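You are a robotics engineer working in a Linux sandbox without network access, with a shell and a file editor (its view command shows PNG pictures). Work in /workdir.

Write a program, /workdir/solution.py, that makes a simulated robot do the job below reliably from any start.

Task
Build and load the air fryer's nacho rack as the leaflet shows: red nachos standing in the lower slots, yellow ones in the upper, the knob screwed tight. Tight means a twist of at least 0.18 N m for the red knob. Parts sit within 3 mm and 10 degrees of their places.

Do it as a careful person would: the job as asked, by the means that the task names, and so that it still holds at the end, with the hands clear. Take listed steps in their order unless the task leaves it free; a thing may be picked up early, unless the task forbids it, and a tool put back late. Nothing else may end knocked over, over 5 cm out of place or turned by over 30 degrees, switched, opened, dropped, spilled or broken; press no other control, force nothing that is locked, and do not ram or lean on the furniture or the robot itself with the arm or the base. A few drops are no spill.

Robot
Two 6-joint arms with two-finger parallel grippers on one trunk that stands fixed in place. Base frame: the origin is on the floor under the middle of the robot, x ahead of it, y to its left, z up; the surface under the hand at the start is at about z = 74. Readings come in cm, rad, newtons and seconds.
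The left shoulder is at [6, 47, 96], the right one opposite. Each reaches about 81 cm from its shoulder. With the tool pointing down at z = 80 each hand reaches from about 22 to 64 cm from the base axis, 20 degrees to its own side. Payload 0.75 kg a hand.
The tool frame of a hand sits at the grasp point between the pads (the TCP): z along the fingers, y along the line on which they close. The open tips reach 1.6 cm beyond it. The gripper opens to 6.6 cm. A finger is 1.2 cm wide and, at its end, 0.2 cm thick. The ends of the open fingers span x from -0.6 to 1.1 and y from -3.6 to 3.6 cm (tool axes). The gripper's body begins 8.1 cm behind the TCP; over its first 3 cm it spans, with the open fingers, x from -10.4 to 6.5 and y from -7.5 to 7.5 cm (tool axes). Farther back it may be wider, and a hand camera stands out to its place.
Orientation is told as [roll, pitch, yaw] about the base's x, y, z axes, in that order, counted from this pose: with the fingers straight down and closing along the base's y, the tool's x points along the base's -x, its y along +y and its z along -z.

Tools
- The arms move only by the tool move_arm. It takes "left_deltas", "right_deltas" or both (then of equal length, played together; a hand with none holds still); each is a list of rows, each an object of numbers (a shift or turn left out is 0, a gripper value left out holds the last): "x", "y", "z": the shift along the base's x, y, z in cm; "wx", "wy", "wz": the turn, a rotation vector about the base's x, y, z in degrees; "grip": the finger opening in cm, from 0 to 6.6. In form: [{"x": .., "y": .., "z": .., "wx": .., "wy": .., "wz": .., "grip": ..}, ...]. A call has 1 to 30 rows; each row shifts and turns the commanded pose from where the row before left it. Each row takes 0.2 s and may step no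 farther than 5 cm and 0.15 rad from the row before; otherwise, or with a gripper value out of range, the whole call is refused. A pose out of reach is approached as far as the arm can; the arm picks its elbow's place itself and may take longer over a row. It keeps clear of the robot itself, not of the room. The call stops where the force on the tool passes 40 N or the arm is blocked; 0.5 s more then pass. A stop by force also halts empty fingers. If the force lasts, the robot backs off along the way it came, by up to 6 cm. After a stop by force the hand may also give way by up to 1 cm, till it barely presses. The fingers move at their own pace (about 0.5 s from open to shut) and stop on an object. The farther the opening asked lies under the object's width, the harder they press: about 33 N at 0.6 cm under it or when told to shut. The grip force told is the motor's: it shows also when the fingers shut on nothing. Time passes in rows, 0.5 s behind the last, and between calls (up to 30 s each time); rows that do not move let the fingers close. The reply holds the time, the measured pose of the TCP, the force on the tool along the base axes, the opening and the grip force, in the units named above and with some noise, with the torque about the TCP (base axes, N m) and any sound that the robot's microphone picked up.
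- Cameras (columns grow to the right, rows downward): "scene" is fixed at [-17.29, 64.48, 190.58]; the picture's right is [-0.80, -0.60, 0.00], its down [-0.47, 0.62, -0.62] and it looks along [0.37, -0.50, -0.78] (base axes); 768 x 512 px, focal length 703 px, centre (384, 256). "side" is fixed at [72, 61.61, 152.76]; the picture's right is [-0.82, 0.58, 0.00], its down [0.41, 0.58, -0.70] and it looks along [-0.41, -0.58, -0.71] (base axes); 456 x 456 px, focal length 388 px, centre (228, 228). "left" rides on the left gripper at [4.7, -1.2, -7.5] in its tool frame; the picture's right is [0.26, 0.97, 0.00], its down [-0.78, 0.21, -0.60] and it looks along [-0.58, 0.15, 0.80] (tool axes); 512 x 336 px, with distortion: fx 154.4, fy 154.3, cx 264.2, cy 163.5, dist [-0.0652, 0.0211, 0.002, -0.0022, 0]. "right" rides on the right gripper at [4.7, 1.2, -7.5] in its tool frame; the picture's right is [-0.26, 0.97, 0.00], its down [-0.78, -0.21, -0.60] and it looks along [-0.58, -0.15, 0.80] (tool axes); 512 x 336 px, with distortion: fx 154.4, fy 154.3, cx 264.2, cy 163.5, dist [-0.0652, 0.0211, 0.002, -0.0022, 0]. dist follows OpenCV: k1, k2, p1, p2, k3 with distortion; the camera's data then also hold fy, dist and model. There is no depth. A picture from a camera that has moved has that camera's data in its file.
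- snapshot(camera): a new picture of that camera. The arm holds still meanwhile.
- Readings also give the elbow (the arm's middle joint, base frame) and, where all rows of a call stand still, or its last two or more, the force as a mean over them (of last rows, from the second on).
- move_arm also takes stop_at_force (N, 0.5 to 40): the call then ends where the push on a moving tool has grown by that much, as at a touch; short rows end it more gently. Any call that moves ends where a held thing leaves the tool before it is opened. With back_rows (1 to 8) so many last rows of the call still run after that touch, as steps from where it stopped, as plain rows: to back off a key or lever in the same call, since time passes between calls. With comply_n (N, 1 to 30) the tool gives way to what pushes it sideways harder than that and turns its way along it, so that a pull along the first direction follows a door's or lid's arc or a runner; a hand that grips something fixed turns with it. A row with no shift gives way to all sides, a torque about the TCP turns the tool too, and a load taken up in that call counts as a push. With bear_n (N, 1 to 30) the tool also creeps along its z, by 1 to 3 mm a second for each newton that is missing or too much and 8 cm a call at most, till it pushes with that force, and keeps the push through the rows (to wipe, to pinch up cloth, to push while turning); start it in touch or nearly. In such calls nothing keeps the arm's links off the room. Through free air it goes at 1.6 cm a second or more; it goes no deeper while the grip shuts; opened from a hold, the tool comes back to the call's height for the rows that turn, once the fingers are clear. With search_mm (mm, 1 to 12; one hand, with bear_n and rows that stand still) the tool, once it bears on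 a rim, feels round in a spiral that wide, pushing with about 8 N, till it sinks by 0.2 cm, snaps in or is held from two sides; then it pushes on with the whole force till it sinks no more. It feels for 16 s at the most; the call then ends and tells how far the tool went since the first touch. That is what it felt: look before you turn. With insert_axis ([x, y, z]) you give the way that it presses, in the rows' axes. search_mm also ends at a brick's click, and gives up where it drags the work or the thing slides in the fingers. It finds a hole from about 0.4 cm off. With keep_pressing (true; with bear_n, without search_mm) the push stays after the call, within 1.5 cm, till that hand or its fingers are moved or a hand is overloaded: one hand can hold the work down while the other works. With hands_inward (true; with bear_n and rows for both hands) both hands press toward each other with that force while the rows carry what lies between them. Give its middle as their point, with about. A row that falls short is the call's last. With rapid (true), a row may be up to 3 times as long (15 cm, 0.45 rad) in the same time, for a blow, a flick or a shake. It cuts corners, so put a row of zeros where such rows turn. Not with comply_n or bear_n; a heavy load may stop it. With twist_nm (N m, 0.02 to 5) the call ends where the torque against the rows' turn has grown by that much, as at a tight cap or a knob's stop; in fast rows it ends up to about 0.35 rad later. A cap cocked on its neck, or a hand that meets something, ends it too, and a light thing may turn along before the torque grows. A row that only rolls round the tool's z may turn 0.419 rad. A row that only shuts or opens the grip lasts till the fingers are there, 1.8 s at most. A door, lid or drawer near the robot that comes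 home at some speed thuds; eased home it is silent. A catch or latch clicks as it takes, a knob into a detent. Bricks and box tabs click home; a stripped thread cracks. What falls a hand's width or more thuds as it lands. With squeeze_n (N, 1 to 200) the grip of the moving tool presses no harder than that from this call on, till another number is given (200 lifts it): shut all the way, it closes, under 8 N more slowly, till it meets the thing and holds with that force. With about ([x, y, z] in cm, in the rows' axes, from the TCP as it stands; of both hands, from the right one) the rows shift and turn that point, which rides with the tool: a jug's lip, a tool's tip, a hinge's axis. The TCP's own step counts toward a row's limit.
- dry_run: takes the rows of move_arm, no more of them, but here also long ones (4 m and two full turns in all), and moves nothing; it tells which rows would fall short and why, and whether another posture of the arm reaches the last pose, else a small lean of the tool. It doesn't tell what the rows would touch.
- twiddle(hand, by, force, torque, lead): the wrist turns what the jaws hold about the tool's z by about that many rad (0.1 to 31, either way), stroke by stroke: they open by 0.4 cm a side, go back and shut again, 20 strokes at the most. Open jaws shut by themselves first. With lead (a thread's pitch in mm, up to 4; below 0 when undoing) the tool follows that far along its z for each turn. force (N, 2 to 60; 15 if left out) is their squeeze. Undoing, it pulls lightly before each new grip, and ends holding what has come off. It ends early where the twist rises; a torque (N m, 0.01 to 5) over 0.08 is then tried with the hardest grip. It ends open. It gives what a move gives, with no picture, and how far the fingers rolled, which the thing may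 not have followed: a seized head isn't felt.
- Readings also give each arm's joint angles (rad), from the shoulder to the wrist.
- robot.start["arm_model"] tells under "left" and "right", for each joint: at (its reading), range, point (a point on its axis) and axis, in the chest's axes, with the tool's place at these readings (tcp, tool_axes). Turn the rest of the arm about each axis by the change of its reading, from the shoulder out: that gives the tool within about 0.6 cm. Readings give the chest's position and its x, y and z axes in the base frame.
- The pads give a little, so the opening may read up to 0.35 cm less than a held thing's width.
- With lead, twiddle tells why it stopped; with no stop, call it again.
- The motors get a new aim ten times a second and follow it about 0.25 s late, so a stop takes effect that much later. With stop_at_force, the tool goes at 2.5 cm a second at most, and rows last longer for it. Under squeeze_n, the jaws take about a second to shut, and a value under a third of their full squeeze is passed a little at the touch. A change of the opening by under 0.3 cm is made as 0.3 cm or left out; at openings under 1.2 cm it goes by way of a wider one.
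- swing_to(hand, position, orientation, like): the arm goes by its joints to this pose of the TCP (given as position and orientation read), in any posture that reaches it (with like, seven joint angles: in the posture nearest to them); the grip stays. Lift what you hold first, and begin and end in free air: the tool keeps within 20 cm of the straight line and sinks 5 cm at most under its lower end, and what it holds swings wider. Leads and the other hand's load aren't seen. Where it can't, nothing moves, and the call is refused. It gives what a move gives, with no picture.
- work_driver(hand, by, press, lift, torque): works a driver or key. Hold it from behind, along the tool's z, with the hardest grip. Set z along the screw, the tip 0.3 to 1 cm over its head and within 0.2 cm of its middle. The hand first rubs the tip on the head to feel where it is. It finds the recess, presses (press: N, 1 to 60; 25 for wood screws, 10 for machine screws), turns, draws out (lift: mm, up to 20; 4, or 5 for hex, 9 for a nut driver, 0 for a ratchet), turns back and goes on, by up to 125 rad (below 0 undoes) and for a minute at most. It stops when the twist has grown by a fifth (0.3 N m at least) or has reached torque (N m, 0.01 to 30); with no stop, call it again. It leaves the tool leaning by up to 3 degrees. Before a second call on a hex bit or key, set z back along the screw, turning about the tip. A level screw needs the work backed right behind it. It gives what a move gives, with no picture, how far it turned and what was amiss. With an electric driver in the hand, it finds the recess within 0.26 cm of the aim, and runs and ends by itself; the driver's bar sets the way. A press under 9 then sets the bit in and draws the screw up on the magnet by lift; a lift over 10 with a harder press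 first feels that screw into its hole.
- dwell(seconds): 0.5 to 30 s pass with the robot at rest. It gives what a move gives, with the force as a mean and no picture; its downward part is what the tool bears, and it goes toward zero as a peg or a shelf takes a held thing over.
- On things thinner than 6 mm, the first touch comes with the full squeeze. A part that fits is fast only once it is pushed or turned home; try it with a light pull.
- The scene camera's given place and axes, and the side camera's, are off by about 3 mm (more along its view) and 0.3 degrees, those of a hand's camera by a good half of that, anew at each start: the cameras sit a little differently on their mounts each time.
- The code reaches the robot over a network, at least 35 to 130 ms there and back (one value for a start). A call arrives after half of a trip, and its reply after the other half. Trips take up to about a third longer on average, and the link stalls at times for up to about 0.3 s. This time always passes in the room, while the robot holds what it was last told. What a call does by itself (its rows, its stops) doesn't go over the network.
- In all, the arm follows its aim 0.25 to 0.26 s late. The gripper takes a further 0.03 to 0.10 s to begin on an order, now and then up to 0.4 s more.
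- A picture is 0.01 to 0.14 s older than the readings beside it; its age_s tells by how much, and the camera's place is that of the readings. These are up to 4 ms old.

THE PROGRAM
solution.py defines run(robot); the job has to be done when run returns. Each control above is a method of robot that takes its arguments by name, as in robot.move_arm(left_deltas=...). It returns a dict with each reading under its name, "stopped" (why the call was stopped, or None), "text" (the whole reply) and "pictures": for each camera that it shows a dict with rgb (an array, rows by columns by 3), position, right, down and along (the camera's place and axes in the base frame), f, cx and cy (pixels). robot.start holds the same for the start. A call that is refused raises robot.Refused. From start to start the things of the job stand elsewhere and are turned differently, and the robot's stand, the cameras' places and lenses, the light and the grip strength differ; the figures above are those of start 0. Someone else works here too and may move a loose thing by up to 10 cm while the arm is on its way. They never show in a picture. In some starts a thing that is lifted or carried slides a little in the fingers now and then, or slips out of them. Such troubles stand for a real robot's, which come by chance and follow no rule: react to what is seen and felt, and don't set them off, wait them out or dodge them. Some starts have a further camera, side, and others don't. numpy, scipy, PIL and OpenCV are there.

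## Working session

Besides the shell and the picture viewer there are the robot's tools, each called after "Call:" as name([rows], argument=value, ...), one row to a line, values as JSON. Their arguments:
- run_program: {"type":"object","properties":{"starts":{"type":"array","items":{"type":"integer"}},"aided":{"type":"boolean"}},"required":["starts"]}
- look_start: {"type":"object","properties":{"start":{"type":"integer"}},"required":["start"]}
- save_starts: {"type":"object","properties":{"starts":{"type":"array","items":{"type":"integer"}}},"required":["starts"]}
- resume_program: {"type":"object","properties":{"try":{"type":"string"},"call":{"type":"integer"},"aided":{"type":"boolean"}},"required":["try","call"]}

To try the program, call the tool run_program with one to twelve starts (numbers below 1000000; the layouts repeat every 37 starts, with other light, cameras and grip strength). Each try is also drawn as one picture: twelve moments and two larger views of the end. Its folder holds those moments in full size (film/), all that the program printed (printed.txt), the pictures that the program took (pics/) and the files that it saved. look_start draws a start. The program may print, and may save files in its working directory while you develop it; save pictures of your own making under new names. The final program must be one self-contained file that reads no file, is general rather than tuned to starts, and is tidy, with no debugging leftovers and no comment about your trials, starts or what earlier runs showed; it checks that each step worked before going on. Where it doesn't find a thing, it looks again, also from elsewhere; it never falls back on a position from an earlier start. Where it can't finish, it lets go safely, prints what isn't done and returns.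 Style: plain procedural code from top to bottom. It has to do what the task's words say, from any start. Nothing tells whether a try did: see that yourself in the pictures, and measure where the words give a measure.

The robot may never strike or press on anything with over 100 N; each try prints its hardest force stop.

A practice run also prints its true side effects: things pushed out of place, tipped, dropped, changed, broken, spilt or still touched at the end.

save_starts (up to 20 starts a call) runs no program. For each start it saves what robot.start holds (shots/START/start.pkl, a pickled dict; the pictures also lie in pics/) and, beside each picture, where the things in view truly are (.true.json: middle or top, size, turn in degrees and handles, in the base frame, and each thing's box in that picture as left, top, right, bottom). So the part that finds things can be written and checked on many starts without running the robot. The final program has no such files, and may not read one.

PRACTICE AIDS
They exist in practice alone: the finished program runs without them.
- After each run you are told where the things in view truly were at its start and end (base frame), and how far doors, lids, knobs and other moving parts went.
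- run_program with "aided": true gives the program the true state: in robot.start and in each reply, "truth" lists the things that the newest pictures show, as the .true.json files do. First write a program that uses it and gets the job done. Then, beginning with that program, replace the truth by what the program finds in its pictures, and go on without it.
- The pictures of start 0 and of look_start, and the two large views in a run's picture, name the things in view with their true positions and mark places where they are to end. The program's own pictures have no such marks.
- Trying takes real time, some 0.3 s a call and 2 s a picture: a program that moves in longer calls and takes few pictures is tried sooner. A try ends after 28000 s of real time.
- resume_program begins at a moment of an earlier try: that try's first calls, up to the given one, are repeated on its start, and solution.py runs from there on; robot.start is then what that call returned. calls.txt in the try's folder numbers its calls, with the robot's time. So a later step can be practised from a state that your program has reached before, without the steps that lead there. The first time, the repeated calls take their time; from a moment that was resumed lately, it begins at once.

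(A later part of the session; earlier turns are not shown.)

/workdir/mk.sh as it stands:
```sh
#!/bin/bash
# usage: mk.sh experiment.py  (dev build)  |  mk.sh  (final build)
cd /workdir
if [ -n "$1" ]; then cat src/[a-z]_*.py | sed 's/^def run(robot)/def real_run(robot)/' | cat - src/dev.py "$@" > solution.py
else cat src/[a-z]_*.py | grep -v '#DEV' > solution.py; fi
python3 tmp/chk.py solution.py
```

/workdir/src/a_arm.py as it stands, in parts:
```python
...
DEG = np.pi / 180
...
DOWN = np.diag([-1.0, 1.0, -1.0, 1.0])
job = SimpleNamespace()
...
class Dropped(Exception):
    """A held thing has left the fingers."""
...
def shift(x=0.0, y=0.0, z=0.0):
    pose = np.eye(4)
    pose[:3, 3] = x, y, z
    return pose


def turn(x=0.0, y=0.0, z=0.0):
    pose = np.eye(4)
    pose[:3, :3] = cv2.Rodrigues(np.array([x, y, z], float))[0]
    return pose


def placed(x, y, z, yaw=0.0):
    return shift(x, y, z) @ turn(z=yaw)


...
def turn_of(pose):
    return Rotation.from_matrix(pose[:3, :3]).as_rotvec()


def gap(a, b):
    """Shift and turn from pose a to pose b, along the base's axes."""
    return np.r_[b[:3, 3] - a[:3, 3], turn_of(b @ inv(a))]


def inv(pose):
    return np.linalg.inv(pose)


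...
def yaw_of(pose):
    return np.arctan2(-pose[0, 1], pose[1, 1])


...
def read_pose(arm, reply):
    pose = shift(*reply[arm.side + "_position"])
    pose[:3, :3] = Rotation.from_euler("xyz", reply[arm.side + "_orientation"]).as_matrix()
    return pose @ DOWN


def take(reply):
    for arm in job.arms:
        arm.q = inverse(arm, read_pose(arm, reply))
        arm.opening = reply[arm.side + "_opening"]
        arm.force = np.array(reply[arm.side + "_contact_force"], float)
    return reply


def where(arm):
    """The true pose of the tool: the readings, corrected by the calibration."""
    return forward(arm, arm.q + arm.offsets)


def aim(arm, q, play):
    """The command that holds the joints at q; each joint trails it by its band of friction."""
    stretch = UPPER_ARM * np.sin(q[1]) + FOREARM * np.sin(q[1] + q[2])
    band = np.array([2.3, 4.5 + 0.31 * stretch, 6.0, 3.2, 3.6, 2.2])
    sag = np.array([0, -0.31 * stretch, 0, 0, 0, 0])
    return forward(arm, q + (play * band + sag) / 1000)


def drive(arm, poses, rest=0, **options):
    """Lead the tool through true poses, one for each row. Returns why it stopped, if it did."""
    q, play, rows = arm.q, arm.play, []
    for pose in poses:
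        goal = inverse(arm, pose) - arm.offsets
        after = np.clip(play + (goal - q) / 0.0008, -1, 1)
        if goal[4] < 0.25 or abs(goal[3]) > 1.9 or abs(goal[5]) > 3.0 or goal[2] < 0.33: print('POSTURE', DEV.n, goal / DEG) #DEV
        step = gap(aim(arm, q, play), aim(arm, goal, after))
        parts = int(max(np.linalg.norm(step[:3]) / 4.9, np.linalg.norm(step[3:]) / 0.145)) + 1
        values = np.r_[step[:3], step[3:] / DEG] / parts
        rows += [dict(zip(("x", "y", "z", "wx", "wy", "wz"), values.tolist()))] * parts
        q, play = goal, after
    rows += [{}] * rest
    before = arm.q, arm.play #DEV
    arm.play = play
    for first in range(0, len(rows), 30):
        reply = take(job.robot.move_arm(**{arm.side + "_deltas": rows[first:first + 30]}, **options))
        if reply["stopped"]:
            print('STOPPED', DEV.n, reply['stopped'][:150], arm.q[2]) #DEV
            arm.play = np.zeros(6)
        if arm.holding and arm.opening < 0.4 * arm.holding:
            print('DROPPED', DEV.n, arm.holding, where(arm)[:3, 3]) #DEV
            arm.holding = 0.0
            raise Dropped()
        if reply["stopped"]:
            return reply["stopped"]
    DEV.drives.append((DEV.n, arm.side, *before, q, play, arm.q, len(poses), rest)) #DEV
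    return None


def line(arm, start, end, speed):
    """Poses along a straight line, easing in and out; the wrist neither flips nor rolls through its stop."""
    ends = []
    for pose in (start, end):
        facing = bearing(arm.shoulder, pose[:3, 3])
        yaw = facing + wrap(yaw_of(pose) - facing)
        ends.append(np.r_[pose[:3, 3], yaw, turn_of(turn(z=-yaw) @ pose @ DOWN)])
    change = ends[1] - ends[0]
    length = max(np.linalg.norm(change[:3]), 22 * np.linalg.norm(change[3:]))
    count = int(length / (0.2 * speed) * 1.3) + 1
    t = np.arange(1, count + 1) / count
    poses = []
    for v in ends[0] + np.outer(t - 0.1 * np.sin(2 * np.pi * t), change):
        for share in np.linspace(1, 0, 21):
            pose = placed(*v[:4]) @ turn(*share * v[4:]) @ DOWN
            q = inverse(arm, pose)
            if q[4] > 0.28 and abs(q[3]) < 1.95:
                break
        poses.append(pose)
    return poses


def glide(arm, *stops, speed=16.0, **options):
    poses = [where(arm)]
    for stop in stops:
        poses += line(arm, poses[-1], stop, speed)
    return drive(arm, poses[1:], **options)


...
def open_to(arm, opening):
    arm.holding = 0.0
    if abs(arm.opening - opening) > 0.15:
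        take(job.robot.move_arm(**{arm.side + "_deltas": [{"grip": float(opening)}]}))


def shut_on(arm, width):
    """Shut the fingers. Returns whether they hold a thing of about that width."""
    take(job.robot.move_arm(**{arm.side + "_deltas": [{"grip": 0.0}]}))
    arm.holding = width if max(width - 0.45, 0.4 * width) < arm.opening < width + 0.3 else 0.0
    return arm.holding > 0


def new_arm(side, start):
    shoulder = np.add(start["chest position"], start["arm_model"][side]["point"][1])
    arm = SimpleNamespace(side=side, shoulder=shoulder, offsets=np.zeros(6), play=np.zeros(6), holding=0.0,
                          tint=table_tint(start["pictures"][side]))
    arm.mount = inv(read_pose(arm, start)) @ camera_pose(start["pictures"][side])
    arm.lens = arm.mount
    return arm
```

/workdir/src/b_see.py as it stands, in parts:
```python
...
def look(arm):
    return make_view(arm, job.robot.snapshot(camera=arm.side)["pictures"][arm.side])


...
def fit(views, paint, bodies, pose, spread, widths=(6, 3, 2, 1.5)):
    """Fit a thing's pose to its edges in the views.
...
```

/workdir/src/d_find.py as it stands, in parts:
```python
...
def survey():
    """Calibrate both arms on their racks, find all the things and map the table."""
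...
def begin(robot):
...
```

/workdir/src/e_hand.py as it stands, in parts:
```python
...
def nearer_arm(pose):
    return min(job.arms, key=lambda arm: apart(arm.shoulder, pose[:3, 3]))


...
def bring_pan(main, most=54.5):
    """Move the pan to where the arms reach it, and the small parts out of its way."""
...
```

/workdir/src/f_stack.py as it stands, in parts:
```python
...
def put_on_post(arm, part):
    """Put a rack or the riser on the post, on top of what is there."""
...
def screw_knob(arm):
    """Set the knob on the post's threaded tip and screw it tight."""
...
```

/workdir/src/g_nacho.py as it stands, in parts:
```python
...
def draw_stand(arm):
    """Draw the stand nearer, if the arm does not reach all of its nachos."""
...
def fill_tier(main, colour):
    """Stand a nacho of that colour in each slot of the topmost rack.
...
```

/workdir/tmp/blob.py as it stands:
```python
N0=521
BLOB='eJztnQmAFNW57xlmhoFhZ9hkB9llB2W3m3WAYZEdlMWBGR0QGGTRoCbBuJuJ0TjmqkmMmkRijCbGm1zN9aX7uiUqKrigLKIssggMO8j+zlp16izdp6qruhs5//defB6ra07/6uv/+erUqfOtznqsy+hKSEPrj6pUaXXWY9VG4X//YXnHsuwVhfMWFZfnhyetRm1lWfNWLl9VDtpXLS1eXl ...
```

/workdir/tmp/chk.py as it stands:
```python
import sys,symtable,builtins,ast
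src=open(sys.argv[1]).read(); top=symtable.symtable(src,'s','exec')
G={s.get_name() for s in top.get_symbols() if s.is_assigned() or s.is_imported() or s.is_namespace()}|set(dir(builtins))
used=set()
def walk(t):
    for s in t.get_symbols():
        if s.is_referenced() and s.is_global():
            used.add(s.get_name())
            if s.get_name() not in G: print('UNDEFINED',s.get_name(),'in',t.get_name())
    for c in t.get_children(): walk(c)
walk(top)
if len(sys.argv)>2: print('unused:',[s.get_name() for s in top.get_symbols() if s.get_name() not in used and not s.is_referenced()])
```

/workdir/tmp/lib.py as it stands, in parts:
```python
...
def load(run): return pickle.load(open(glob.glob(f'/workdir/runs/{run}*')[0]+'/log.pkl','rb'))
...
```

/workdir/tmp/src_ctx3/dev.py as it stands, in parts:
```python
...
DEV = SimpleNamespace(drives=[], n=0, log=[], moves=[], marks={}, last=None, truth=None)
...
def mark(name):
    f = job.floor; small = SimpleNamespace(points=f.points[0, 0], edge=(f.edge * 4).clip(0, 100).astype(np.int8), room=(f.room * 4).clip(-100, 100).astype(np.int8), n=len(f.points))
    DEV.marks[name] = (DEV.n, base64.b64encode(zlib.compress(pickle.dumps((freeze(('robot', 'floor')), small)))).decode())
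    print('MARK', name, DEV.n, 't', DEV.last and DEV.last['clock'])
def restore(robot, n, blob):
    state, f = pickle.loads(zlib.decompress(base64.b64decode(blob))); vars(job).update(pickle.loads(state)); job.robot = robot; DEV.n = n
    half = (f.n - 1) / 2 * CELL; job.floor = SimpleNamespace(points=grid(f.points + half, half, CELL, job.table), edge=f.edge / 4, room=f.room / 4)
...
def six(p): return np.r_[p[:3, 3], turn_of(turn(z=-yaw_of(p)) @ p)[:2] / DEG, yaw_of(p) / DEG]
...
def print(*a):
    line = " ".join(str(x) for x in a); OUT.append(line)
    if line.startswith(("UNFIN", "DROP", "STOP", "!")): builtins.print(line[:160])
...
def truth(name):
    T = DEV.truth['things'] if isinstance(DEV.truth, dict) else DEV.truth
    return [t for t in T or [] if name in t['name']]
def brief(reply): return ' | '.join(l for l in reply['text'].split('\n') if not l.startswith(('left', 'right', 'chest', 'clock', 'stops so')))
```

```bash
cd /workdir && cat runs/027*/out.txt | head -120; cat tmp/mv.py tmp/res.py; ls runs/027*; ls runs/027*/pics | head -30
```

```text
   truth [('black dri', [39.1, -4.6, 79.1], -129.0), ('round slo', [39.1, -4.5, 81.8], -129.0), ('round slo', [39.1, -4.6, 76.1], 53.0), ('black ris', [39.1, -4.5, 79.0], -95.0)]
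fwd 523 q5 2.588 pos [38.85 -3.51 86.62] tq [0.11, 0.19, 0.06] F [-10.8 -12.7   5.1] 2.63 None
   truth [('black dri', [39.1, -4.6, 79.1], -129.0), ('round slo', [39.1, -4.5, 81.8], -129.0), ('round slo', [39.1, -4.6, 76.1], 54.0), ('black ris', [39.1, -4.5, 79.0], -94.0)]
relieve 525 q5 2.593 pos [38.85 -3.51 86.61] tq [0.23, -0.06, 0.07] F [-13.6 -15.5   0.9] 2.63 None
open 526 q5 2.598 pos [38.88 -3.51 86.48] tq [-0.17, 0.2, -0.05] F [-8.1 -9.5  0.9] 3.64 None
back 528 q5 -2.104 pos [39.11 -3.59 86.03] tq [-0.09, 0.19, -0.02] F [3.6 3.4 2.1] 3.64 None
   truth [('black dri', [39.1, -4.6, 79.1], -129.0), ('round slo', [39.1, -4.5, 81.8], -129.0), ('round slo', [39.1, -4.6, 76.1], 54.0), ('black ris', [39.1, -4.5, 79.0], -94.0)]
shut 530 q5 -2.11 pos [39.13 -3.66 86.01] tq [0.35, -0.38, -0.03] F [-3.4 -4.5  0.7] 2.63 None
fwd 532 q5 2.589 pos [39.18 -3.55 85.92] tq [-0.2, 0.52, 0.08] F [10.  11.4  6.7] 2.63 None
   truth [('black dri', [39.4, -4.8, 79.1], -129.0), ('round slo', [39.4, -4.7, 81.8], -129.0), ('round slo', [39.4, -4.8, 76.1], 54.0), ('black ris', [39.4, -4.7, 79.0], -95.0)]
open 534 q5 2.601 pos [39.1  -3.57 85.9 ] tq [0.21, -0.03, 0.03] F [-0.4 -0.2 -0.3] 3.64 None
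back 536 q5 -2.099 pos [39.   -3.69 85.43] tq [-0.22, 0.11, -0.03] F [ 9.2 12.7  0.8] 3.64 None
   truth [('black dri', [39.4, -4.8, 79.1], -129.0), ('round slo', [39.4, -4.7, 81.8], -129.0), ('round slo', [39.4, -4.8, 76.1], 54.0), ('black ris', [39.4, -4.7, 79.0], -95.0)]
shut 538 q5 -2.105 pos [39.01 -3.85 85.44] tq [0.22, -0.27, -0.01] F [ -7.9 -12.2   0.5] 2.44 None
fwd 540 q5 2.58 pos [39.4  -4.33 85.01] tq [-0.18, 0.58, 0.07] F [14.3 12.6  4.2] 2.34 None
   truth [('black dri', [39.8, -5.1, 79.1], -129.0), ('round slo', [39.8, -5.0, 81.9], -129.0), ('round slo', [39.8, -5.1, 76.2], 54.0), ('black ris', [39.8, -5.0, 79.0], -94.0)]
open 542 q5 2.594 pos [39.04 -3.77 85.01] tq [-0.17, 0.24, 0.02] F [ 8.5 10.  -0.4] 3.56 None
back 544 q5 -2.105 pos [38.95 -3.85 84.24] tq [-0.18, 0.17, -0.1] F [17.5 22.8 -3. ] 3.56 None
   truth [('black dri', [39.8, -5.1, 79.1], -129.0), ('round slo', [39.8, -5.0, 81.8], -129.0), ('round slo', [39.8, -5.1, 76.1], 54.0), ('black ris', [39.8, -5.0, 79.0], -94.0)]
shut 546 q5 -2.11 pos [39.06 -3.67 84.69] tq [0.87, -0.37, -0.03] F [-1.4 -2.2 -7.4] 2.44 None
STOPPED 547 stopped in row 4 (right hand): the torque grew by the amount asked; the commanded pose is now the measured one 0.5446418383403487
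fwd 547 q5 -1.638 pos [38.54 -3.24 84.83] tq [0.57, -0.35, -0.08] F [-4.1 -4.8  0.5] 2.39 stopped in row 4 (right hand): the torque grew by the amount asked; the commanded pose is now the measured one
   truth [('black dri', [39.1, -4.9, 79.6], -137.0), ('round slo', [39.3, -4.8, 82.5], -137.0), ('round slo', [38.9, -5.1, 76.7], 46.0), ('black ris', [39.1, -5.0, 79.6], -101.0)]
step 549 q5 -1.64 pos [38.56 -3.23 84.85] tq [0.47, -0.46, 0.1] F [-5.3 -6.8 -0.3] 2.39 None
step 550 q5 -1.631 pos [38.54 -3.22 84.84] tq [0.3, -0.24, 0.18] F [ 9.2 12.5  3. ] 2.39 None
step 551 q5 -1.618 pos [38.52 -3.2  84.85] tq [0.35, -0.29, 0.19] F [6.  7.5 0.7] 2.39 None
step 552 q5 -1.595 pos [38.44 -3.11 84.9 ] tq [0.58, -0.52, 0.11] F [-15.1 -20.   -0.5] 2.37 None
step 553 q5 -1.584 pos [38.41 -3.14 84.86] tq [0.37, -0.3, 0.16] F [10.1 15.9  3.9] 2.37 None
step 554 q5 -1.56 pos [38.42 -3.11 84.87] tq [0.52, -0.3, 0.16] F [-10.  -13.2   0.9] 2.39 None
   truth [('black dri', [38.9, -4.9, 79.7], -138.0), ('round slo', [39.1, -4.7, 82.5], -138.0), ('round slo', [38.8, -5.0, 76.7], 45.0), ('black ris', [38.9, -4.9, 79.6], -102.0)]
step 556 q5 -1.543 pos [38.39 -3.07 84.87] tq [0.26, -0.4, 0.08] F [1.1 3.7 0.6] 2.37 None
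step 557 q5 -1.531 pos [38.39 -3.   84.91] tq [0.66, -0.51, 0.17] F [-16.5 -21.2   0.4] 2.37 None
step 558 q5 -1.514 pos [38.35 -3.05 84.84] tq [0.68, -0.32, 0.1] F [0.2 1.1 0.3] 2.39 None
step 559 q5 -1.503 pos [38.36 -3.05 84.84] tq [0.43, -0.27, 0.16] F [ 0.1  2.  -0.1] 2.39 None
step 560 q5 -1.482 pos [38.29 -2.97 84.83] tq [0.28, -0.37, 0.12] F [ 5.  10.4  2.5] 2.39 None
step 561 q5 -1.473 pos [38.33 -2.98 84.9 ] tq [0.7, -0.55, 0.15] F [-15.9 -20.2  -0.2] 2.37 None
   truth [('black dri', [38.7, -4.7, 79.7], -141.0), ('round slo', [38.9, -4.6, 82.5], -141.0), ('round slo', [38.5, -4.9, 76.8], 42.0), ('black ris', [38.7, -4.7, 79.6], -105.0)]
step 563 q5 -1.452 pos [38.31 -2.94 84.89] tq [0.73, -0.65, 0.22] F [-8.8 -8.6 -0.5] 2.37 None
step 564 q5 -1.439 pos [38.26 -2.92 84.88] tq [0.47, -0.49, 0.21] F [-1.9 -0.3 -0.2] 2.39 None
step 565 q5 -1.418 pos [38.19 -2.94 84.77] tq [0.35, -0.47, 0.12] F [10.3 17.1  4.4] 2.39 None
step 566 q5 -1.402 pos [38.19 -2.93 84.77] tq [0.36, -0.4, 0.17] F [ 6.  11.3  1.3] 2.39 None
step 567 q5 -1.386 pos [38.29 -2.95 84.93] tq [0.6, -0.6, 0.18] F [-16.6 -19.7   0.5] 2.37 None
step 568 q5 -1.364 pos [38.21 -2.9  84.79] tq [0.4, -0.57, 0.1] F [4.2 9.1 3.2] 2.39 None
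   truth [('black dri', [38.5, -4.6, 79.6], -144.0), ('round slo', [38.7, -4.5, 82.4], -144.0), ('round slo', [38.3, -4.7, 76.7], 38.0), ('black ris', [38.5, -4.6, 79.5], -109.0)]
step 570 q5 -1.354 pos [38.21 -2.86 84.79] tq [0.37, -0.4, 0.17] F [ 5.2 10.8  2.9] 2.39 None
step 571 q5 -1.337 pos [38.21 -2.85 84.89] tq [0.65, -0.61, 0.17] F [-16.7 -19.2   0.3] 2.37 None
step 572 q5 -1.323 pos [38.18 -2.82 84.89] tq [0.3, -0.48, 0.18] F [1.1 4.9 0.7] 2.39 None
step 573 q5 -1.303 pos [38.19 -2.81 84.9 ] tq [0.71, -0.69, 0.2] F [-15.5 -17.8  -0.5] 2.39 None
step 574 q5 -1.289 pos [38.22 -2.87 84.95] tq [0.56, -0.57, 0.17] F [-14.3 -16.2   1.1] 2.37 None
step 575 q5 -1.27 pos [38.11 -2.79 84.83] tq [0.17, -0.58, 0.13] F [10.  18.3  7.1] 2.39 None
   truth [('black dri', [38.4, -4.5, 79.6], -148.0), ('round slo', [38.6, -4.4, 82.5], -148.0), ('round slo', [38.1, -4.6, 76.7], 35.0), ('black ris', [38.3, -4.6, 79.6], -113.0)]
step 577 q5 -1.251 pos [38.09 -2.74 84.8 ] tq [0.35, -0.57, 0.15] F [ 7.4 14.5  2.2] 2.39 None
open 578 q5 -1.243 pos [37.99 -3.01 84.83] tq [0.2, -0.23, 0.01] F [-13.4 -14.4  -1.9] 4.03 None
   truth [('black dri', [38.0, -4.7, 79.1], -149.0), ('round slo', [38.0, -4.7, 81.8], -149.0), ('round slo', [38.0, -4.7, 76.1], 34.0), ('black ris', [38.0, -4.7, 79.0], -113.0)]
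import sys,pickle,glob,numpy as np
np.set_printoptions(precision=2,suppress=True,linewidth=170)
M=pickle.load(open(glob.glob(f'/workdir/runs/{sys.argv[1]}*')[0]+'/mov.pkl','rb'))
a,b=int(sys.argv[2]),int(sys.argv[3])
for n,name,kw,o in M:
    if a<=n<=b:
        h='left' if 'left_deltas' in kw or kw.get('hand')=='left' else 'right'; rows=kw.get(h+'_deltas',[])
        S=np.array([[r.get(k,0) for k in ('x','y','z','wx','wy','wz')] for r in rows]).reshape(-1,6)
        print(n,name[:5],h[0],len(rows),S.sum(0),'->',np.array(o[h+'_position']),'F',np.array(o[h+'_contact_force']),o[h+'_opening'],(o['stopped'] or '')[:400 if len(sys.argv)>4 else 40])
        if len(sys.argv)>4 and a==b: print(S); print(o['text'])
import sys,pickle,glob
m=pickle.load(open(glob.glob(f'/workdir/runs/{sys.argv[1]}*')[0]+'/marks.pkl','rb')); n,b=m[sys.argv[2]]
open('/workdir/tmp/blob.py','w').write(f'N0={n}\nBLOB={b!r}\n'); print(n,len(b),{k:v[0] for k,v in m.items()})
calls.txt
drives.pkl
film
film.png
log.pkl
marks.pkl
mov.pkl
out.txt
pics
printed.txt
solution.py
574_right.json
574_right.png
576_right.json
576_right.png
582_right.json
582_right.png
586_right.json
586_right.png
590_right.json
590_right.png
594_right.json
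594_right.png
599_right.json
599_right.png
602_right.json
602_right.png
609_right.json
609_right.png
616_right.json
616_right.png
623_right.json
623_right.png
630_right.json
630_right.png
635_right.json
635_right.png
```

View /workdir/start0/pics/000_scene.png

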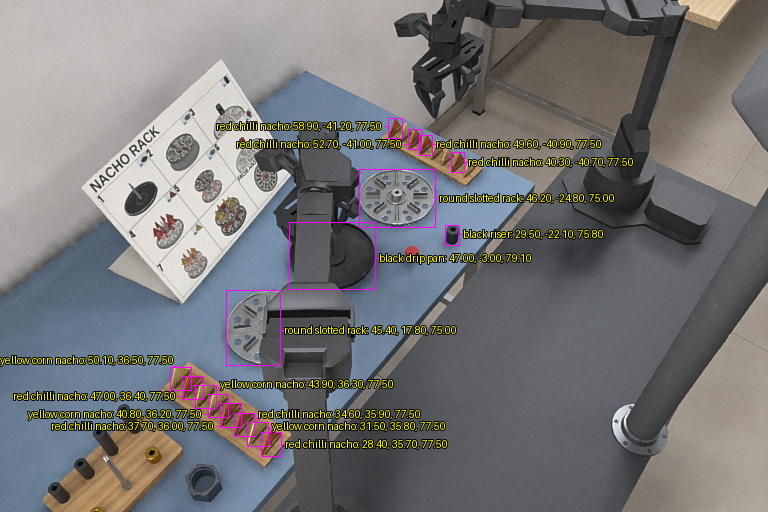

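```bash
cd /workdir && ls runs | tail -4; tail -25 runs/026*/out.txt | cut -c1-420; tail -12 runs/026*/printed.txt | cut -c1-400; python3 - <<'E'
import pickle,glob
M=pickle.load(open(glob.glob('/workdir/runs/026*')[0]+'/mov.pkl','rb'))
for n,name,kw,o in M:
    if name=='twiddle': print(n,kw); print(o['text'])
E
```

```text
024_start0
025_start0
026_start0
027_start0
  lower 520 0.25 [-0.3 -0.3  6.1  0.1 -0.   0.1] [ 4.8  8.4 14.3] 2.63
  lower 521 0.25 [-0.3 -0.2  6.1  0.1 -0.   0.1] [-7.3 -9.4  8.8] 2.63
knob rests 0.6098559581896552
MARK knobset 521 t 702.3
! fingers rolled: 5.044 | strokes: 6 | stopped: the arm has no room for the strokes
fingers rolled: 5.044 | strokes: 6 | stopped: the arm has no room for the strokes [   1.4    1.1   -2.7    0.    -0.4 -153.9] [-5.1 -6.5 -0.5] 2.6
  refit rack [ 38.67  -3.88  80.92  -0.48   0.36 -35.08] 0.08 20
  refit rack [ 38.69  -2.37  80.93  -0.36   0.21 -45.66] 0.09 22
POSTURE 527 [ 51.02  61.57  16.53   0.76 110.77   1.54]
STOPPED 528 stopped in row 4 (right hand): the force on the tool passed its limit at 60 N (the readings are from after the stop); the commanded pose is now the me 0.283794109208328
  refit rack [ 38.77  -3.7   80.89  -0.52   0.16 -37.51] 0.12 24
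  refit rack [ 38.78  -4.65  80.88  -0.46   0.56 -34.75] 0.12 23
  refit rack [ 39.25 -10.3   80.67   1.    -0.59   3.27] 0.12 33
  refit rack [ 39.28 -10.15  80.79  -0.62  -0.04  23.4 ] 0.12 33
STOPPED 530 stopped in row 2 (right hand): the force on the tool passed its limit at 48 N (the readings are from after the stop); the commanded pose is now the me 0.37891242701478295
STOPPED 532 stopped in row 3 (right hand): the force on the tool passed its limit at 40 N (the readings are from after the stop); the commanded pose is now the me 0.5093274228548352
STOPPED 534 stopped in row 4 (right hand): the force on the tool passed its limit at 40 N (the readings are from after the stop); the commanded pose is now the me 0.5565701367251338
  refit rack [61.01 10.31 80.71  0.18  1.    4.03] 0.17 38
  refit rack [60.48 10.26 80.71 -0.71  1.21 31.43] 0.14 31
  refit rack [38.21 -5.71 80.76 -0.03 -0.07 10.61] 0.18 36
  refit rack [38.3  -5.6  80.76 -0.65 -0.45 35.85] 0.18 34
  refit rack [ 36.87  -6.86  80.87   0.02   0.17 -13.61] 0.81 152
  refit rack [36.75 -6.62 80.76 -0.36 -0.35 11.85] 0.15 29
  refit rack [36.17 -8.38 80.79  0.48  0.12 -0.88] 0.15 28
  refit rack [35.93 -8.3  80.87 -0.04  0.11 24.  ] 0.82 146
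! fingers rolled: 5.044 | strokes: 6 | stopped: the arm has no room for the strokes
STOPPED 528 stopped in row 4 (right hand): the force on the tool passed its limit at 60 N (the readings are from after the stop); the commanded pose is now the 
STOPPED 530 stopped in row 2 (right hand): the force on the tool passed its limit at 48 N (the readings are from after the stop); the commanded pose is now the 
STOPPED 532 stopped in row 3 (right hand): the force on the tool passed its limit at 40 N (the readings are from after the stop); the commanded pose is now the 
STOPPED 534 stopped in row 4 (right hand): the force on the tool passed its limit at 40 N (the readings are from after the stop); the commanded pose is now the 
522 {'hand': 'right', 'by': 12, 'force': 15, 'torque': 0.25, 'lead': 1.5}
clock: 751.6
left_position: [35.99, 40.84, 99.21]
left_orientation: [-0.061, -0.049, 0.025]
left_contact_force: [1.0, -0.4, -0.7]
left_wrist_torque: [0.0, 0.02, 0.03]
left_opening: 3.64
left_finger_force: 0.0
left_joint angles: [0.169, -0.185, 0.0, 2.007, 0.054, 1.262, 0.176]
left_elbow: [6.29, 46.89, 126.61]
right_position: [39.41, -4.9, 85.64]
right_orientation: [0.005, -0.039, -1.847]
right_contact_force: [-5.1, -6.5, -0.5]
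right_wrist_torque: [0.19, -0.23, 0.08]
right_opening: 2.6
right_finger_force: 13.3
right_joint angles: [0.908, 0.782, 0.0, 1.042, -0.021, 1.351, 2.758]
right_elbow: [21.61, -27.0, 113.11]
chest position: [-0.01, -0.0, 95.99]
chest axes: [[1.0, 0.0, -0.0001], [0.0, 1.0, 0.0], [0.0001, 0.0, 1.0]]
fingers rolled: 5.044
strokes: 6
stopped: the arm has no room for the strokes
```

```bash
cd /workdir && cat > tmp/e8.py <<'E'
def experiment(robot):
    begin(robot)
    for arm in job.arms:
        z = read_pose(arm, robot.start)[:3, 2]
        print('!', arm.side, robot.start[arm.side + '_orientation'], robot.start[arm.side + '_position'])
        for axis in ((z, (0, 0, -1.0)) if arm.side == 'left' else ((0, 0, -1.0), z)):
            q0 = arm.q
            for sign in (-1, 1):
                w = np.array(axis) * 8 * sign
                take(robot.move_arm(**{arm.side + '_deltas': [dict(wx=w[0], wy=w[1], wz=w[2])] * 22 + [{}]}))
                print('!', np.round(axis, 3).tolist(), sign, ((arm.q - q0) * 1000).round(1).tolist())
E
./mk.sh tmp/e8.py
```

```text
(no output)
```

Call:
run_program(starts=[0])

```text
start 0: the program ran to its end; ended at 41 s after 8 calls; force stops 0; side effects: none; picture: runs/028_start0/film.png
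truly, at the start (base frame, cm): black drip pan middle [47.0, -3.0, 79.1], turned -90.0 degrees; round slotted rack middle [45.4, 17.8, 75.0], turned -90.0 degrees; round slotted rack middle [46.2, -24.8, 75.0], turned 82.0 degrees; black riser middle [29.5, -22.1, 75.8], turned -97.0 degrees; red chilli nacho middle [28.4, 35.7, 77.5], turned -88.0 degrees; red chilli nacho middle [34.6, 35.9, 77.5], turned -88.0 degrees; red chilli nacho middle [37.7, 36.0, 77.5], turned -88.0 degrees; red chilli nacho middle [47.0, 36.4, 77.5], turned -88.0 degrees; red chilli nacho middle [40.3, -40.7, 77.5], turned -92.0 degrees; red chilli nacho middle [49.6, -40.9, 77.5], turned -92.0 degrees; red chilli nacho middle [52.7, -41.0, 77.5], turned -92.0 degrees; red chilli nacho middle [58.9, -41.2, 77.5], turned -92.0 degrees; yellow corn nacho middle [31.5, 35.8, 77.5], turned -88.0 degrees; yellow corn nacho middle [40.8, 36.2, 77.5], turned -88.0 degrees; yellow corn nacho middle [43.9, 36.3, 77.5], turned -88.0 degrees; yellow corn nacho middle [50.1, 36.5, 77.5], turned -88.0 degrees
truly, at the end (base frame, cm): black drip pan middle [47.0, -3.0, 79.1], turned -90.0 degrees; round slotted rack middle [45.4, 17.8, 75.0], turned -90.0 degrees; round slotted rack middle [46.2, -24.8, 75.0], turned 82.0 degrees; black riser middle [29.5, -22.1, 75.8], turned -97.0 degrees; red chilli nacho middle [28.4, 35.7, 77.5], turned -88.0 degrees; red chilli nacho middle [34.6, 35.9, 77.5], turned -88.0 degrees; red chilli nacho middle [37.7, 36.0, 77.5], turned -88.0 degrees; red chilli nacho middle [47.0, 36.4, 77.5], turned -88.0 degrees; red chilli nacho middle [40.3, -40.7, 77.5], turned -92.0 degrees; red chilli nacho middle [49.6, -40.9, 77.5], turned -92.0 degrees; red chilli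 nacho middle [52.7, -41.0, 77.5], turned -92.0 degrees; red chilli nacho middle [58.9, -41.2, 77.5], turned -92.0 degrees; yellow corn nacho middle [31.5, 35.8, 77.5], turned -88.0 degrees; yellow corn nacho middle [40.8, 36.2, 77.5], turned -88.0 degrees; yellow corn nacho middle [43.9, 36.3, 77.5], turned -88.0 degrees; yellow corn nacho middle [50.1, 36.5, 77.5], turned -88.0 degrees
! left [0.009, 0.007, 0.0] [33.01, 12.94, 105.99]
! [-0.007, 0.009, -1.0] -1 [-6.3, 17.1, -36.3, 15.5, 46.6, -2152.1]
! [-0.007, 0.009, -1.0] 1 [8.3, 17.1, -6.4, -16.8, 5.2, 914.4]
! [0.0, 0.0, -1.0] -1 [-11.3, -3.0, -2.2, 30.7, 11.8, -3069.9]
! [0.0, 0.0, -1.0] 1 [-0.7, -4.9, 4.5, 2.0, 2.3, 0.5]
! right [-0.009, 0.008, 0.0] [34.81, -23.24, 108.55]
! [0.0, 0.0, -1.0] -1 [-2.5, 1.2, -3.7, 2.8, 11.9, -3067.3]
! [0.0, 0.0, -1.0] 1 [-2.2, 1.1, -4.4, 2.6, 5.0, -4.9]
! [-0.008, -0.009, -1.0] -1 [2.1, 14.9, -20.7, -1.6, 36.0, -3058.5]
! [-0.008, -0.009, -1.0] 1 [-0.7, 13.6, 0.9, 0.3, -4.6, -2.7]
```

```bash
cd /workdir && python3 - <<'E'
import pickle,glob,numpy as np
for s in range(0,37,4):
    d=pickle.load(open(f'shots/{s}/start.pkl','rb')); print(s,d['left_orientation'],d['right_orientation'],d['left_position'],d['right_position'])
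for r in ('024','025','026'):
    M=pickle.load(open(glob.glob(f'/workdir/runs/{r}*')[0]+'/mov.pkl','rb')); print(r,M[0][0],M[-1][0],[(n,o['stopped'][:50]) for n,_,_,o in M if o['stopped']][:8])
M=pickle.load(open(glob.glob(f'/workdir/runs/028*')[0]+'/mov.pkl','rb')); print([(n,o['stopped']) for n,_,_,o in M if o['stopped']]); print(M[0][3]['text'][-300:])
E
```

```text
0 [0.009, 0.007, 0.0] [-0.009, 0.008, 0.0] [33.01, 12.94, 105.99] [34.81, -23.24, 108.55]
4 [0.009, 0.007, 0.0] [-0.01, 0.005, 0.002] [40.91, 24.26, 102.23] [34.06, -9.71, 104.33]
8 [0.01, 0.005, 0.0] [-0.009, 0.007, 0.002] [34.8, 6.51, 99.02] [31.49, -16.17, 109.28]
12 [0.013, 0.008, 0.0] [-0.009, 0.007, 0.002] [34.33, 8.6, 101.15] [30.42, -18.14, 112.17]
16 [0.011, 0.007, 0.0] [-0.009, 0.005, 0.002] [31.02, 17.22, 109.52] [33.06, -12.69, 99.19]
20 [0.009, 0.009, 0.0] [-0.009, 0.005, 0.002] [33.69, 10.9, 104.04] [30.23, -18.45, 109.04]
24 [0.009, 0.009, -0.002] [-0.007, 0.009, 0.0] [32.99, 12.86, 99.09] [32.35, -14.36, 102.95]
28 [0.009, 0.005, 0.0] [-0.01, 0.006, 0.002] [29.42, 19.83, 111.96] [35.06, -4.72, 99.0]
32 [0.01, 0.005, -0.002] [-0.007, 0.005, 0.002] [28.57, 5.19, 105.59] [31.87, -15.49, 102.25]
36 [0.01, 0.005, 0.0] [-0.007, 0.009, 0.002] [27.51, 9.27, 106.57] [35.66, -21.85, 106.99]
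024 63 167 []
025 1 525 [(103, 'stopped in row 7 (right hand): the held thing left'), (486, 'stopped in row 5 (left hand): the held thing left ')]
026 446 534 [(522, 'the arm has no room for the strokes'), (528, 'stopped in row 4 (right hand): the force on the to'), (530, 'stopped in row 2 (right hand): the force on the to'), (532, 'stopped in row 3 (right hand): the force on the to'), (534, 'stopped in row 4 (right hand): the force on the to')]
[]
opening: 6.6
right_finger_force: 0.0
right_joint angles: [0.691, 0.059, 0.0, 1.412, 0.0, 1.681, 0.689]
right_elbow: [12.0, -42.09, 125.61]
left joints allow a turn about the tool's z of: [6.109, 0.0]
chest position: [-0.02, -0.0, 95.99]
chest axes: [[1.0, 0.0, 0.0], [0.0, 1.0, 0.0], [0.0, 0.0, 1.0]]
```

```bash
cd /workdir
python3 - <<'E'
import re
s=open('src/a_arm.py').read()
old=s[s.index("    for first in range(0, len(rows), 30):\n        reply = take("):s.index("def line(")]
new='''    stopped = send(arm, rows, **options)
    if not stopped: DEV.drives.append((DEV.n, arm.side, *before, q, play, arm.q, len(poses), rest)) #DEV
    return stopped


def roll(arm, angle, step, **options):
    """Turn the hand about its own axis, with all other joints at rest."""
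    count = int(abs(angle) / step) + 1
    return send(arm, [np.r_[0, 0, 0, arm.command[:3, 2] * angle / count]] * count, **options)


'''
s=s.replace(old,new)
s=s.replace('''        values = np.r_[step[:3], step[3:] / DEG] / parts
        rows += [dict(zip(("x", "y", "z", "wx", "wy", "wz"), values.tolist()))] * parts
''','''        rows += [step / parts] * parts
''').replace("    rows += [{}] * rest\n","    rows += [np.zeros(6)] * rest\n")
s=s.replace('''def drive(arm, poses''','''def send(arm, steps, **options):
    """Shift and turn the commanded pose, one step in each row. Returns why the arm stopped, if it did."""
    for first in range(0, len(steps), 30):
        rows = []
        for step in steps[first:first + 30]:
            rows.append(dict(zip(("x", "y", "z", "wx", "wy", "wz"), np.r_[step[:3], step[3:] / DEG].tolist())))
            arm.command = turn(*step[3:]) @ arm.command
        reply = take(job.robot.move_arm(**{arm.side + "_deltas": rows}, **options))
        if reply["stopped"]:
            print('STOPPED', DEV.n, reply['stopped'][:150], arm.q[2]) #DEV
            arm.play, arm.command = np.zeros(6), turn(*turn_of(read_pose(arm, reply)))
        if arm.holding and arm.opening < 0.4 * arm.holding:
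            print('DROPPED', DEV.n, arm.holding, where(arm)[:3, 3]) #DEV
            arm.holding = 0.0
            raise Dropped()
        if reply["stopped"]:
            return reply["stopped"]
    return None


def drive(arm, poses''')
s=s.replace('''play=np.zeros(6), holding=0.0,
                          tint=''','''play=np.zeros(6), holding=0.0,
                          command=DOWN, tint=''')
s=s.replace('''    arm.force = np.array(reply[arm.side + "_contact_force"], float)
''','''    arm.force = np.array(reply[arm.side + "_contact_force"], float) #DEV
        arm.twist = -np.dot(reply[arm.side + "_wrist_torque"], where(arm)[:3, 2])
''')
open('src/a_arm.py','w').write(s)
E
cat > tmp/e5.py <<'E'
def rep(arm, tag):
    c = read_pose(arm, DEV.last)
    print(tag, DEV.n, 'q5', round(arm.q[5], 3), 'pos', where(arm)[:3, 3], 'lag', (turn_of(inv(c) @ arm.command) * 1000).round(), 'tq', round(arm.twist, 2), 'Fz', arm.force[2], arm.opening, (DEV.last['stopped'] or '')[:50], brief(DEV.last))
def peek(arm):
    look(arm); print('   truth', [(t['name'][:9], t['centre'], t['yaw']) for t in truth('a') if 'pan' in t['name']])
def up(arm, dz): send(arm, [np.r_[0, 0, dz, 0, 0, 0]])
def screw_test(arm):
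    peek(arm); rep(arm, 'start'); up(arm, 0.4)
    for stroke in range(10):
        stop = roll(arm, 2.6 - arm.q[5], 0.16, twist_nm=0.1); rep(arm, 'fwd'); peek(arm)
        if stop: break
        up(arm, 0.9); open_to(arm, 3.6); rep(arm, 'open')
        roll(arm, -(int((arm.q[5] + 2.7) / (np.pi / 2))) * np.pi / 2, 0.4); rep(arm, 'back')
        shut_on(arm, 2.65); up(arm, -1.0); rep(arm, 'shut')
    mark('snug')
    for k in range(20):
        roll(arm, 1 * DEG, 1); send(arm, [np.zeros(6)] * 3); rep(arm, 'step')
        if k % 5 == 4: peek(arm)
    open_to(arm, 4.0); rep(arm, 'open')
    glide(arm, shift(z=4) @ where(arm)); peek(arm)
def experiment(robot):
    global VERBOSE
    begin(robot); survey(); mark('survey')
    main = job.main = nearer_arm(job.knob.pose); other = [a for a in job.arms if a is not main][0]
    VERBOSE = True
    bring_pan(main); mark('pan')
    put_on_post(main, main.rack); bring_pan(main); mark('rack')
    put_on_post(nearer_arm(job.riser.pose), job.riser); mark('riser')
    for arm in job.arms: draw_stand(arm)
    mark('stands')
    fill_tier(main, 'red'); mark('red')
    put_on_post(other, other.rack); mark('rack2')
    screw_knob(main); mark('knobset')
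    screw_test(main)
E
./mk.sh tmp/e5.py; grep -n "arm.force" src/*.py | grep -v DEV
```

```text
(no output)
```

Call:
run_program(starts=[0], aided=true)

```text
start 0: the program ran to its end; ended at 600 s after 463 calls; force stops 0; side effects: none; picture: runs/029_start0/film.png
truly, at the start (base frame, cm): black drip pan middle [47.0, -3.0, 79.1], turned -90.0 degrees; round slotted rack middle [45.4, 17.8, 75.0], turned -90.0 degrees; round slotted rack middle [46.2, -24.8, 75.0], turned 82.0 degrees; black riser middle [29.5, -22.1, 75.8], turned -97.0 degrees; red chilli nacho middle [28.4, 35.7, 77.5], turned -88.0 degrees; red chilli nacho middle [34.6, 35.9, 77.5], turned -88.0 degrees; red chilli nacho middle [37.7, 36.0, 77.5], turned -88.0 degrees; red chilli nacho middle [47.0, 36.4, 77.5], turned -88.0 degrees; red chilli nacho middle [40.3, -40.7, 77.5], turned -92.0 degrees; red chilli nacho middle [49.6, -40.9, 77.5], turned -92.0 degrees; red chilli nacho middle [52.7, -41.0, 77.5], turned -92.0 degrees; red chilli nacho middle [58.9, -41.2, 77.5], turned -92.0 degrees; yellow corn nacho middle [31.5, 35.8, 77.5], turned -88.0 degrees; yellow corn nacho middle [40.8, 36.2, 77.5], turned -88.0 degrees; yellow corn nacho middle [43.9, 36.3, 77.5], turned -88.0 degrees; yellow corn nacho middle [50.1, 36.5, 77.5], turned -88.0 degrees
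truly, at the end (base frame, cm): black drip pan middle [34.0, -1.0, 79.1], turned -116.0 degrees; round slotted rack middle [34.0, -1.0, 81.8], turned -114.0 degrees; round slotted rack middle [34.0, -1.0, 76.1], turned 67.0 degrees; black riser middle [34.0, -1.0, 79.0], turned -87.0 degrees; red chilli nacho middle [32.3, 4.0, 77.7], turned -68.0 degrees; red chilli nacho middle [29.2, 1.1, 77.7], turned -22.0 degrees; red chilli nacho middle [36.0, 3.9, 77.7], turned -113.0 degrees; red chilli nacho middle [39.0, 1.0, 77.7], turned 22.0 degrees; red chilli nacho middle [32.1, -5.6, 77.7], turned -114.0 degrees; red chilli nacho middle [29.2, -3.0, 77.7], turned -158.0 degrees; red chilli nacho middle [36.0, -5.9, 77.7], turned -69.0 degrees; yellow corn nacho middle [31.3, 35.8, 77.5], turned -88.0 degrees; yellow corn nacho middle [40.6, 36.2, 77.5], turned -88.0 degrees; yellow corn nacho middle [43.7, 36.3, 77.5], turned -88.0 degrees; yellow corn nacho middle [49.9, 36.5, 77.5], turned -88.0 degrees; yellow corn nacho middle [37.2, -40.6, 77.5], turned -91.0 degrees
STOPPED 415 stopped in row 6 (right hand): the torque grew by the amount asked; the commanded pose is now the measured one 0.8468535782055175
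```

```bash
cd /workdir && grep -n "MARK\|^nacho\|MISS\|NOT IN\|wiggle\|tier\|stand " runs/029*/out.txt | cut -c1-150; sed -n '/MARK knobset/,$p' runs/029*/out.txt | cut -c1-190
```

```text
2:MARK survey 49 t 86.6
15:MARK pan 64 t 108.2
59:tier [ 33.58  -0.06  75.13   0.05   0.15 -22.4 ]
61:MARK rack 118 t 165.5
101:MARK riser 152 t 201.0
102:  refit stand [38.37 36.74 73.92 -0.    0.01  2.52] 0.89 157
103:  refit stand [38.5  36.71 73.89  0.   -0.    2.57] 0.93 158
104:  refit stand [38.54 36.71 73.85  0.02 -0.01  2.57] 0.89 141
113:stand left [38.54 36.71 73.85  0.02 -0.01  2.57] ['red', 'yellow', 'red', 'red', 'yellow', 'yellow', 'red', 'yellow']
115:  refit stand [ 48.56 -39.86  74.04  -0.    -0.02  -0.21] 0.89 152
116:  refit stand [ 48.61 -39.93  74.04   0.01  -0.    -0.28] 0.93 157
117:  refit stand [ 48.7  -39.91  74.03   0.01  -0.03  -0.24] 0.86 140
126:stand right [ 48.7  -39.91  74.03   0.01  -0.03  -0.24] ['yellow', 'red', 'yellow', 'yellow', 'red', 'red', 'yellow', 'red']
128:MARK stands 167 t 230.1
129:nacho 167 left red stand 0 -> 3 lean 0 cost 2.4
130:  refit stand [38.45 36.62 73.82  0.03 -0.02  2.55] 0.87 155
148:nacho 188 left red stand 2 -> 4 lean 0 cost 3.7
149:  refit stand [38.3  36.66 73.8   0.02  0.    2.62] 0.89 163
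167:nacho 208 left red stand 3 -> 2 lean 0 cost 4.5
168:  refit stand [38.26 36.66 73.78  0.    0.    2.66] 0.88 158
185:nacho 227 left red stand 6 -> 1 lean 0 cost 5.1
186:  refit stand [38.21 36.68 73.76  0.    0.    2.64] 0.86 118
205:nacho 249 right red stand 1 -> 6 lean 0 cost 3.0
206:  refit stand [ 48.62 -39.85  74.    -0.01  -0.02  -0.29] 0.82 142
226:nacho 272 right red stand 4 -> 5 lean 0 cost 4.3
227:  refit stand [ 48.51 -39.88  73.93  -0.01  -0.06  -0.19] 0.77 144
245:nacho 292 right red stand 5 -> 7 lean 0 cost 4.8
246:  refit stand [ 48.5  -39.83  73.93  -0.03  -0.08  -0.18] 0.79 142
265:nacho 313 right red stand 7 -> 0 lean 0 cost 5.5
266:  refit stand [ 48.6  -39.87  73.91  -0.04  -0.1   -0.1 ] 0.97 85
287:MARK red 337 t 453.4
322:tier [ 33.83  -0.23  81.    -0.65  -0.49 -23.77]
323:MARK rack2 383 t 509.5
334:MARK knob 397 t 533.9
344:MARK knobset 405 t 540.9
355:MARK snug 416 t 556.4
MARK knobset 405 t 540.9
   truth [('black dri', [34.0, -0.8, 79.1], -117.0)]
start 406 q5 0.134 pos [33.48 -0.05 86.57] lag [ 9. -9.  8.] tq -0.01 Fz 17.8 2.76  
fwd 408 q5 2.594 pos [33.52  0.01 86.55] lag [-6.  4. 18.] tq 0.0 Fz 6.0 2.76  
   truth [('black dri', [34.0, -0.8, 79.1], -117.0)]
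open 411 q5 2.596 pos [33.83 -0.41 86.54] lag [-10.  22.  10.] tq -0.01 Fz 0.5 3.59  
back 412 q5 -2.107 pos [34.   -0.55 86.67] lag [23. 18. -6.] tq -0.04 Fz -1.3 3.56  
shut 414 q5 -2.114 pos [34.07 -0.28 86.67] lag [11. 13.  0.] tq -0.04 Fz 11.5 2.6  
STOPPED 415 stopped in row 6 (right hand): the torque grew by the amount asked; the commanded pose is now the measured one 0.8468535782055175
fwd 415 q5 -1.394 pos [33.93 -0.64 86.64] lag [-0.  0. -0.] tq -0.02 Fz 3.9 2.6 stopped in row 6 (right hand): the torque grew by  stopped in row 6 (right hand): the torque grew by the amoun
   truth [('black dri', [34.0, -1.0, 79.1], -116.0)]
MARK snug 416 t 556.4
step 418 q5 -1.394 pos [33.93 -0.64 86.65] lag [-1.  0. 17.] tq 0.09 Fz -2.1 2.6  
step 420 q5 -1.374 pos [33.91 -0.64 86.65] lag [-0. -1. 16.] tq 0.06 Fz -2.0 2.6  
step 422 q5 -1.356 pos [33.91 -0.65 86.65] lag [ 0. -1. 15.] tq -0.0 Fz -2.7 2.6  
step 424 q5 -1.342 pos [33.9  -0.65 86.65] lag [ 1. -2. 19.] tq 0.06 Fz -2.3 2.6  
step 426 q5 -1.32 pos [33.89 -0.66 86.65] lag [ 2. -3. 14.] tq 0.09 Fz -2.4 2.6  
   truth [('black dri', [34.0, -1.0, 79.1], -116.0)]
step 429 q5 -1.306 pos [33.89 -0.66 86.65] lag [ 2. -3. 19.] tq 0.07 Fz -2.8 2.6  
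step 431 q5 -1.285 pos [33.88 -0.67 86.65] lag [ 2. -5. 16.] tq 0.07 Fz -0.1 2.6  
step 433 q5 -1.27 pos [33.88 -0.67 86.64] lag [ 2. -5. 18.] tq 0.06 Fz 5.9 2.6  
step 435 q5 -1.247 pos [33.86 -0.67 86.65] lag [ 3. -5. 13.] tq 0.07 Fz -2.1 2.6  
step 437 q5 -1.233 pos [33.86 -0.68 86.64] lag [ 1. -6. 17.] tq 0.05 Fz 5.8 2.6  
   truth [('black dri', [34.0, -1.0, 79.1], -116.0)]
step 440 q5 -1.218 pos [33.85 -0.68 86.65] lag [ 2. -8. 21.] tq 0.1 Fz -4.1 2.6  
step 442 q5 -1.198 pos [33.84 -0.68 86.64] lag [ 2. -7. 17.] tq 0.06 Fz 2.8 2.6  
step 444 q5 -1.184 pos [33.84 -0.69 86.64] lag [ 1. -9. 22.] tq 0.04 Fz 5.1 2.6  
step 446 q5 -1.165 pos [33.83 -0.69 86.65] lag [ 2. -8. 20.] tq 0.06 Fz -4.8 2.6  
step 448 q5 -1.144 pos [33.82 -0.69 86.64] lag [ 2. -9. 17.] tq 0.05 Fz 2.9 2.6  
   truth [('black dri', [34.0, -1.0, 79.1], -116.0)]
step 451 q5 -1.132 pos [33.82 -0.69 86.64] lag [ 1. -9. 22.] tq 0.06 Fz 3.2 2.6  
step 453 q5 -1.11 pos [33.81 -0.7  86.64] lag [  1. -10.  19.] tq 0.05 Fz 3.2 2.6  
step 455 q5 -1.09 pos [33.8  -0.69 86.65] lag [  1. -10.  16.] tq 0.1 Fz -4.1 2.6  
step 457 q5 -1.077 pos [33.8  -0.69 86.64] lag [  1. -11.  20.] tq 0.05 Fz 4.3 2.6  
step 459 q5 -1.052 pos [33.78 -0.7  86.63] lag [  1. -13.  15.] tq 0.09 Fz 3.9 2.6  
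   truth [('black dri', [34.0, -1.0, 79.1], -116.0)]
open 461 q5 -1.049 pos [33.8  -0.68 86.67] lag [ -1. -12.  12.] tq 0.03 Fz -2.4 4.0  
   truth [('black dri', [34.0, -1.0, 79.1], -116.0)]
```

```bash
cd /workdir && python3 tmp/res.py 029 knobset && cat > tmp/e7.py <<'E'
def rep(arm, tag):
    c = read_pose(arm, DEV.last)
    print(tag, DEV.n, 'q5', round(arm.q[5], 3), 'pos', where(arm)[:3, 3], 'lag', (turn_of(inv(c) @ arm.command) * 1000).round(), 'tq', round(arm.twist, 2), 'Fz', arm.force[2], arm.opening, brief(DEV.last)[:100])
def peek(arm):
    v = look(arm); k = job.knob
    seen, share, n = fit([v], red_paint, k.bodies, placed(*where(arm)[:2, 3], job.table + job.pan.height + 0.3, yaw_of(where(arm))), (0.3, 0.3, 0.3, 0.01, 0.01, 0.2))
    print('   truth', [(t['centre'], t['yaw']) for t in truth('a') if 'pan' in t['name']], 'knob', six(seen), round(share, 2))
def bear(arm, angle): send(arm, [gap(aim(arm, arm.q, 0), aim(arm, arm.q + (0, angle, 0, 0, 0, 0), 0))])
def experiment(robot):
    restore(robot, N0, BLOB); take(robot.start); arm = job.main
    peek(arm); bear(arm, -0.006); rep(arm, 'start')
    for stroke in range(10):
        roll(arm, 0.1, 0.1)
        stop = roll(arm, 2.6 - arm.q[5], 0.16, twist_nm=0.12); rep(arm, 'fwd')
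        if stop: break
        bear(arm, -0.015); open_to(arm, 3.6); rep(arm, 'open'); peek(arm)
        roll(arm, -(int((arm.q[5] + 2.7) / (np.pi / 2))) * np.pi / 2, 0.4); rep(arm, 'back')
        shut_on(arm, 2.65); bear(arm, 0.017); rep(arm, 'shut')
    mark('snug')
    for k in range(15):
        roll(arm, 1.5 * DEG, 1); send(arm, [np.zeros(6)] * 3); rep(arm, 'step')
        if k % 3 == 2: peek(arm)
    open_to(arm, 4.0); rep(arm, 'open'); peek(arm)
    glide(arm, shift(z=4) @ where(arm)); peek(arm)
E
./mk.sh tmp/blob.py tmp/e7.py
```

```text
405 27712 {'survey': 49, 'pan': 64, 'rack': 118, 'riser': 152, 'stands': 167, 'red': 337, 'rack2': 383, 'knob': 397, 'knobset': 405, 'snug': 416}
```

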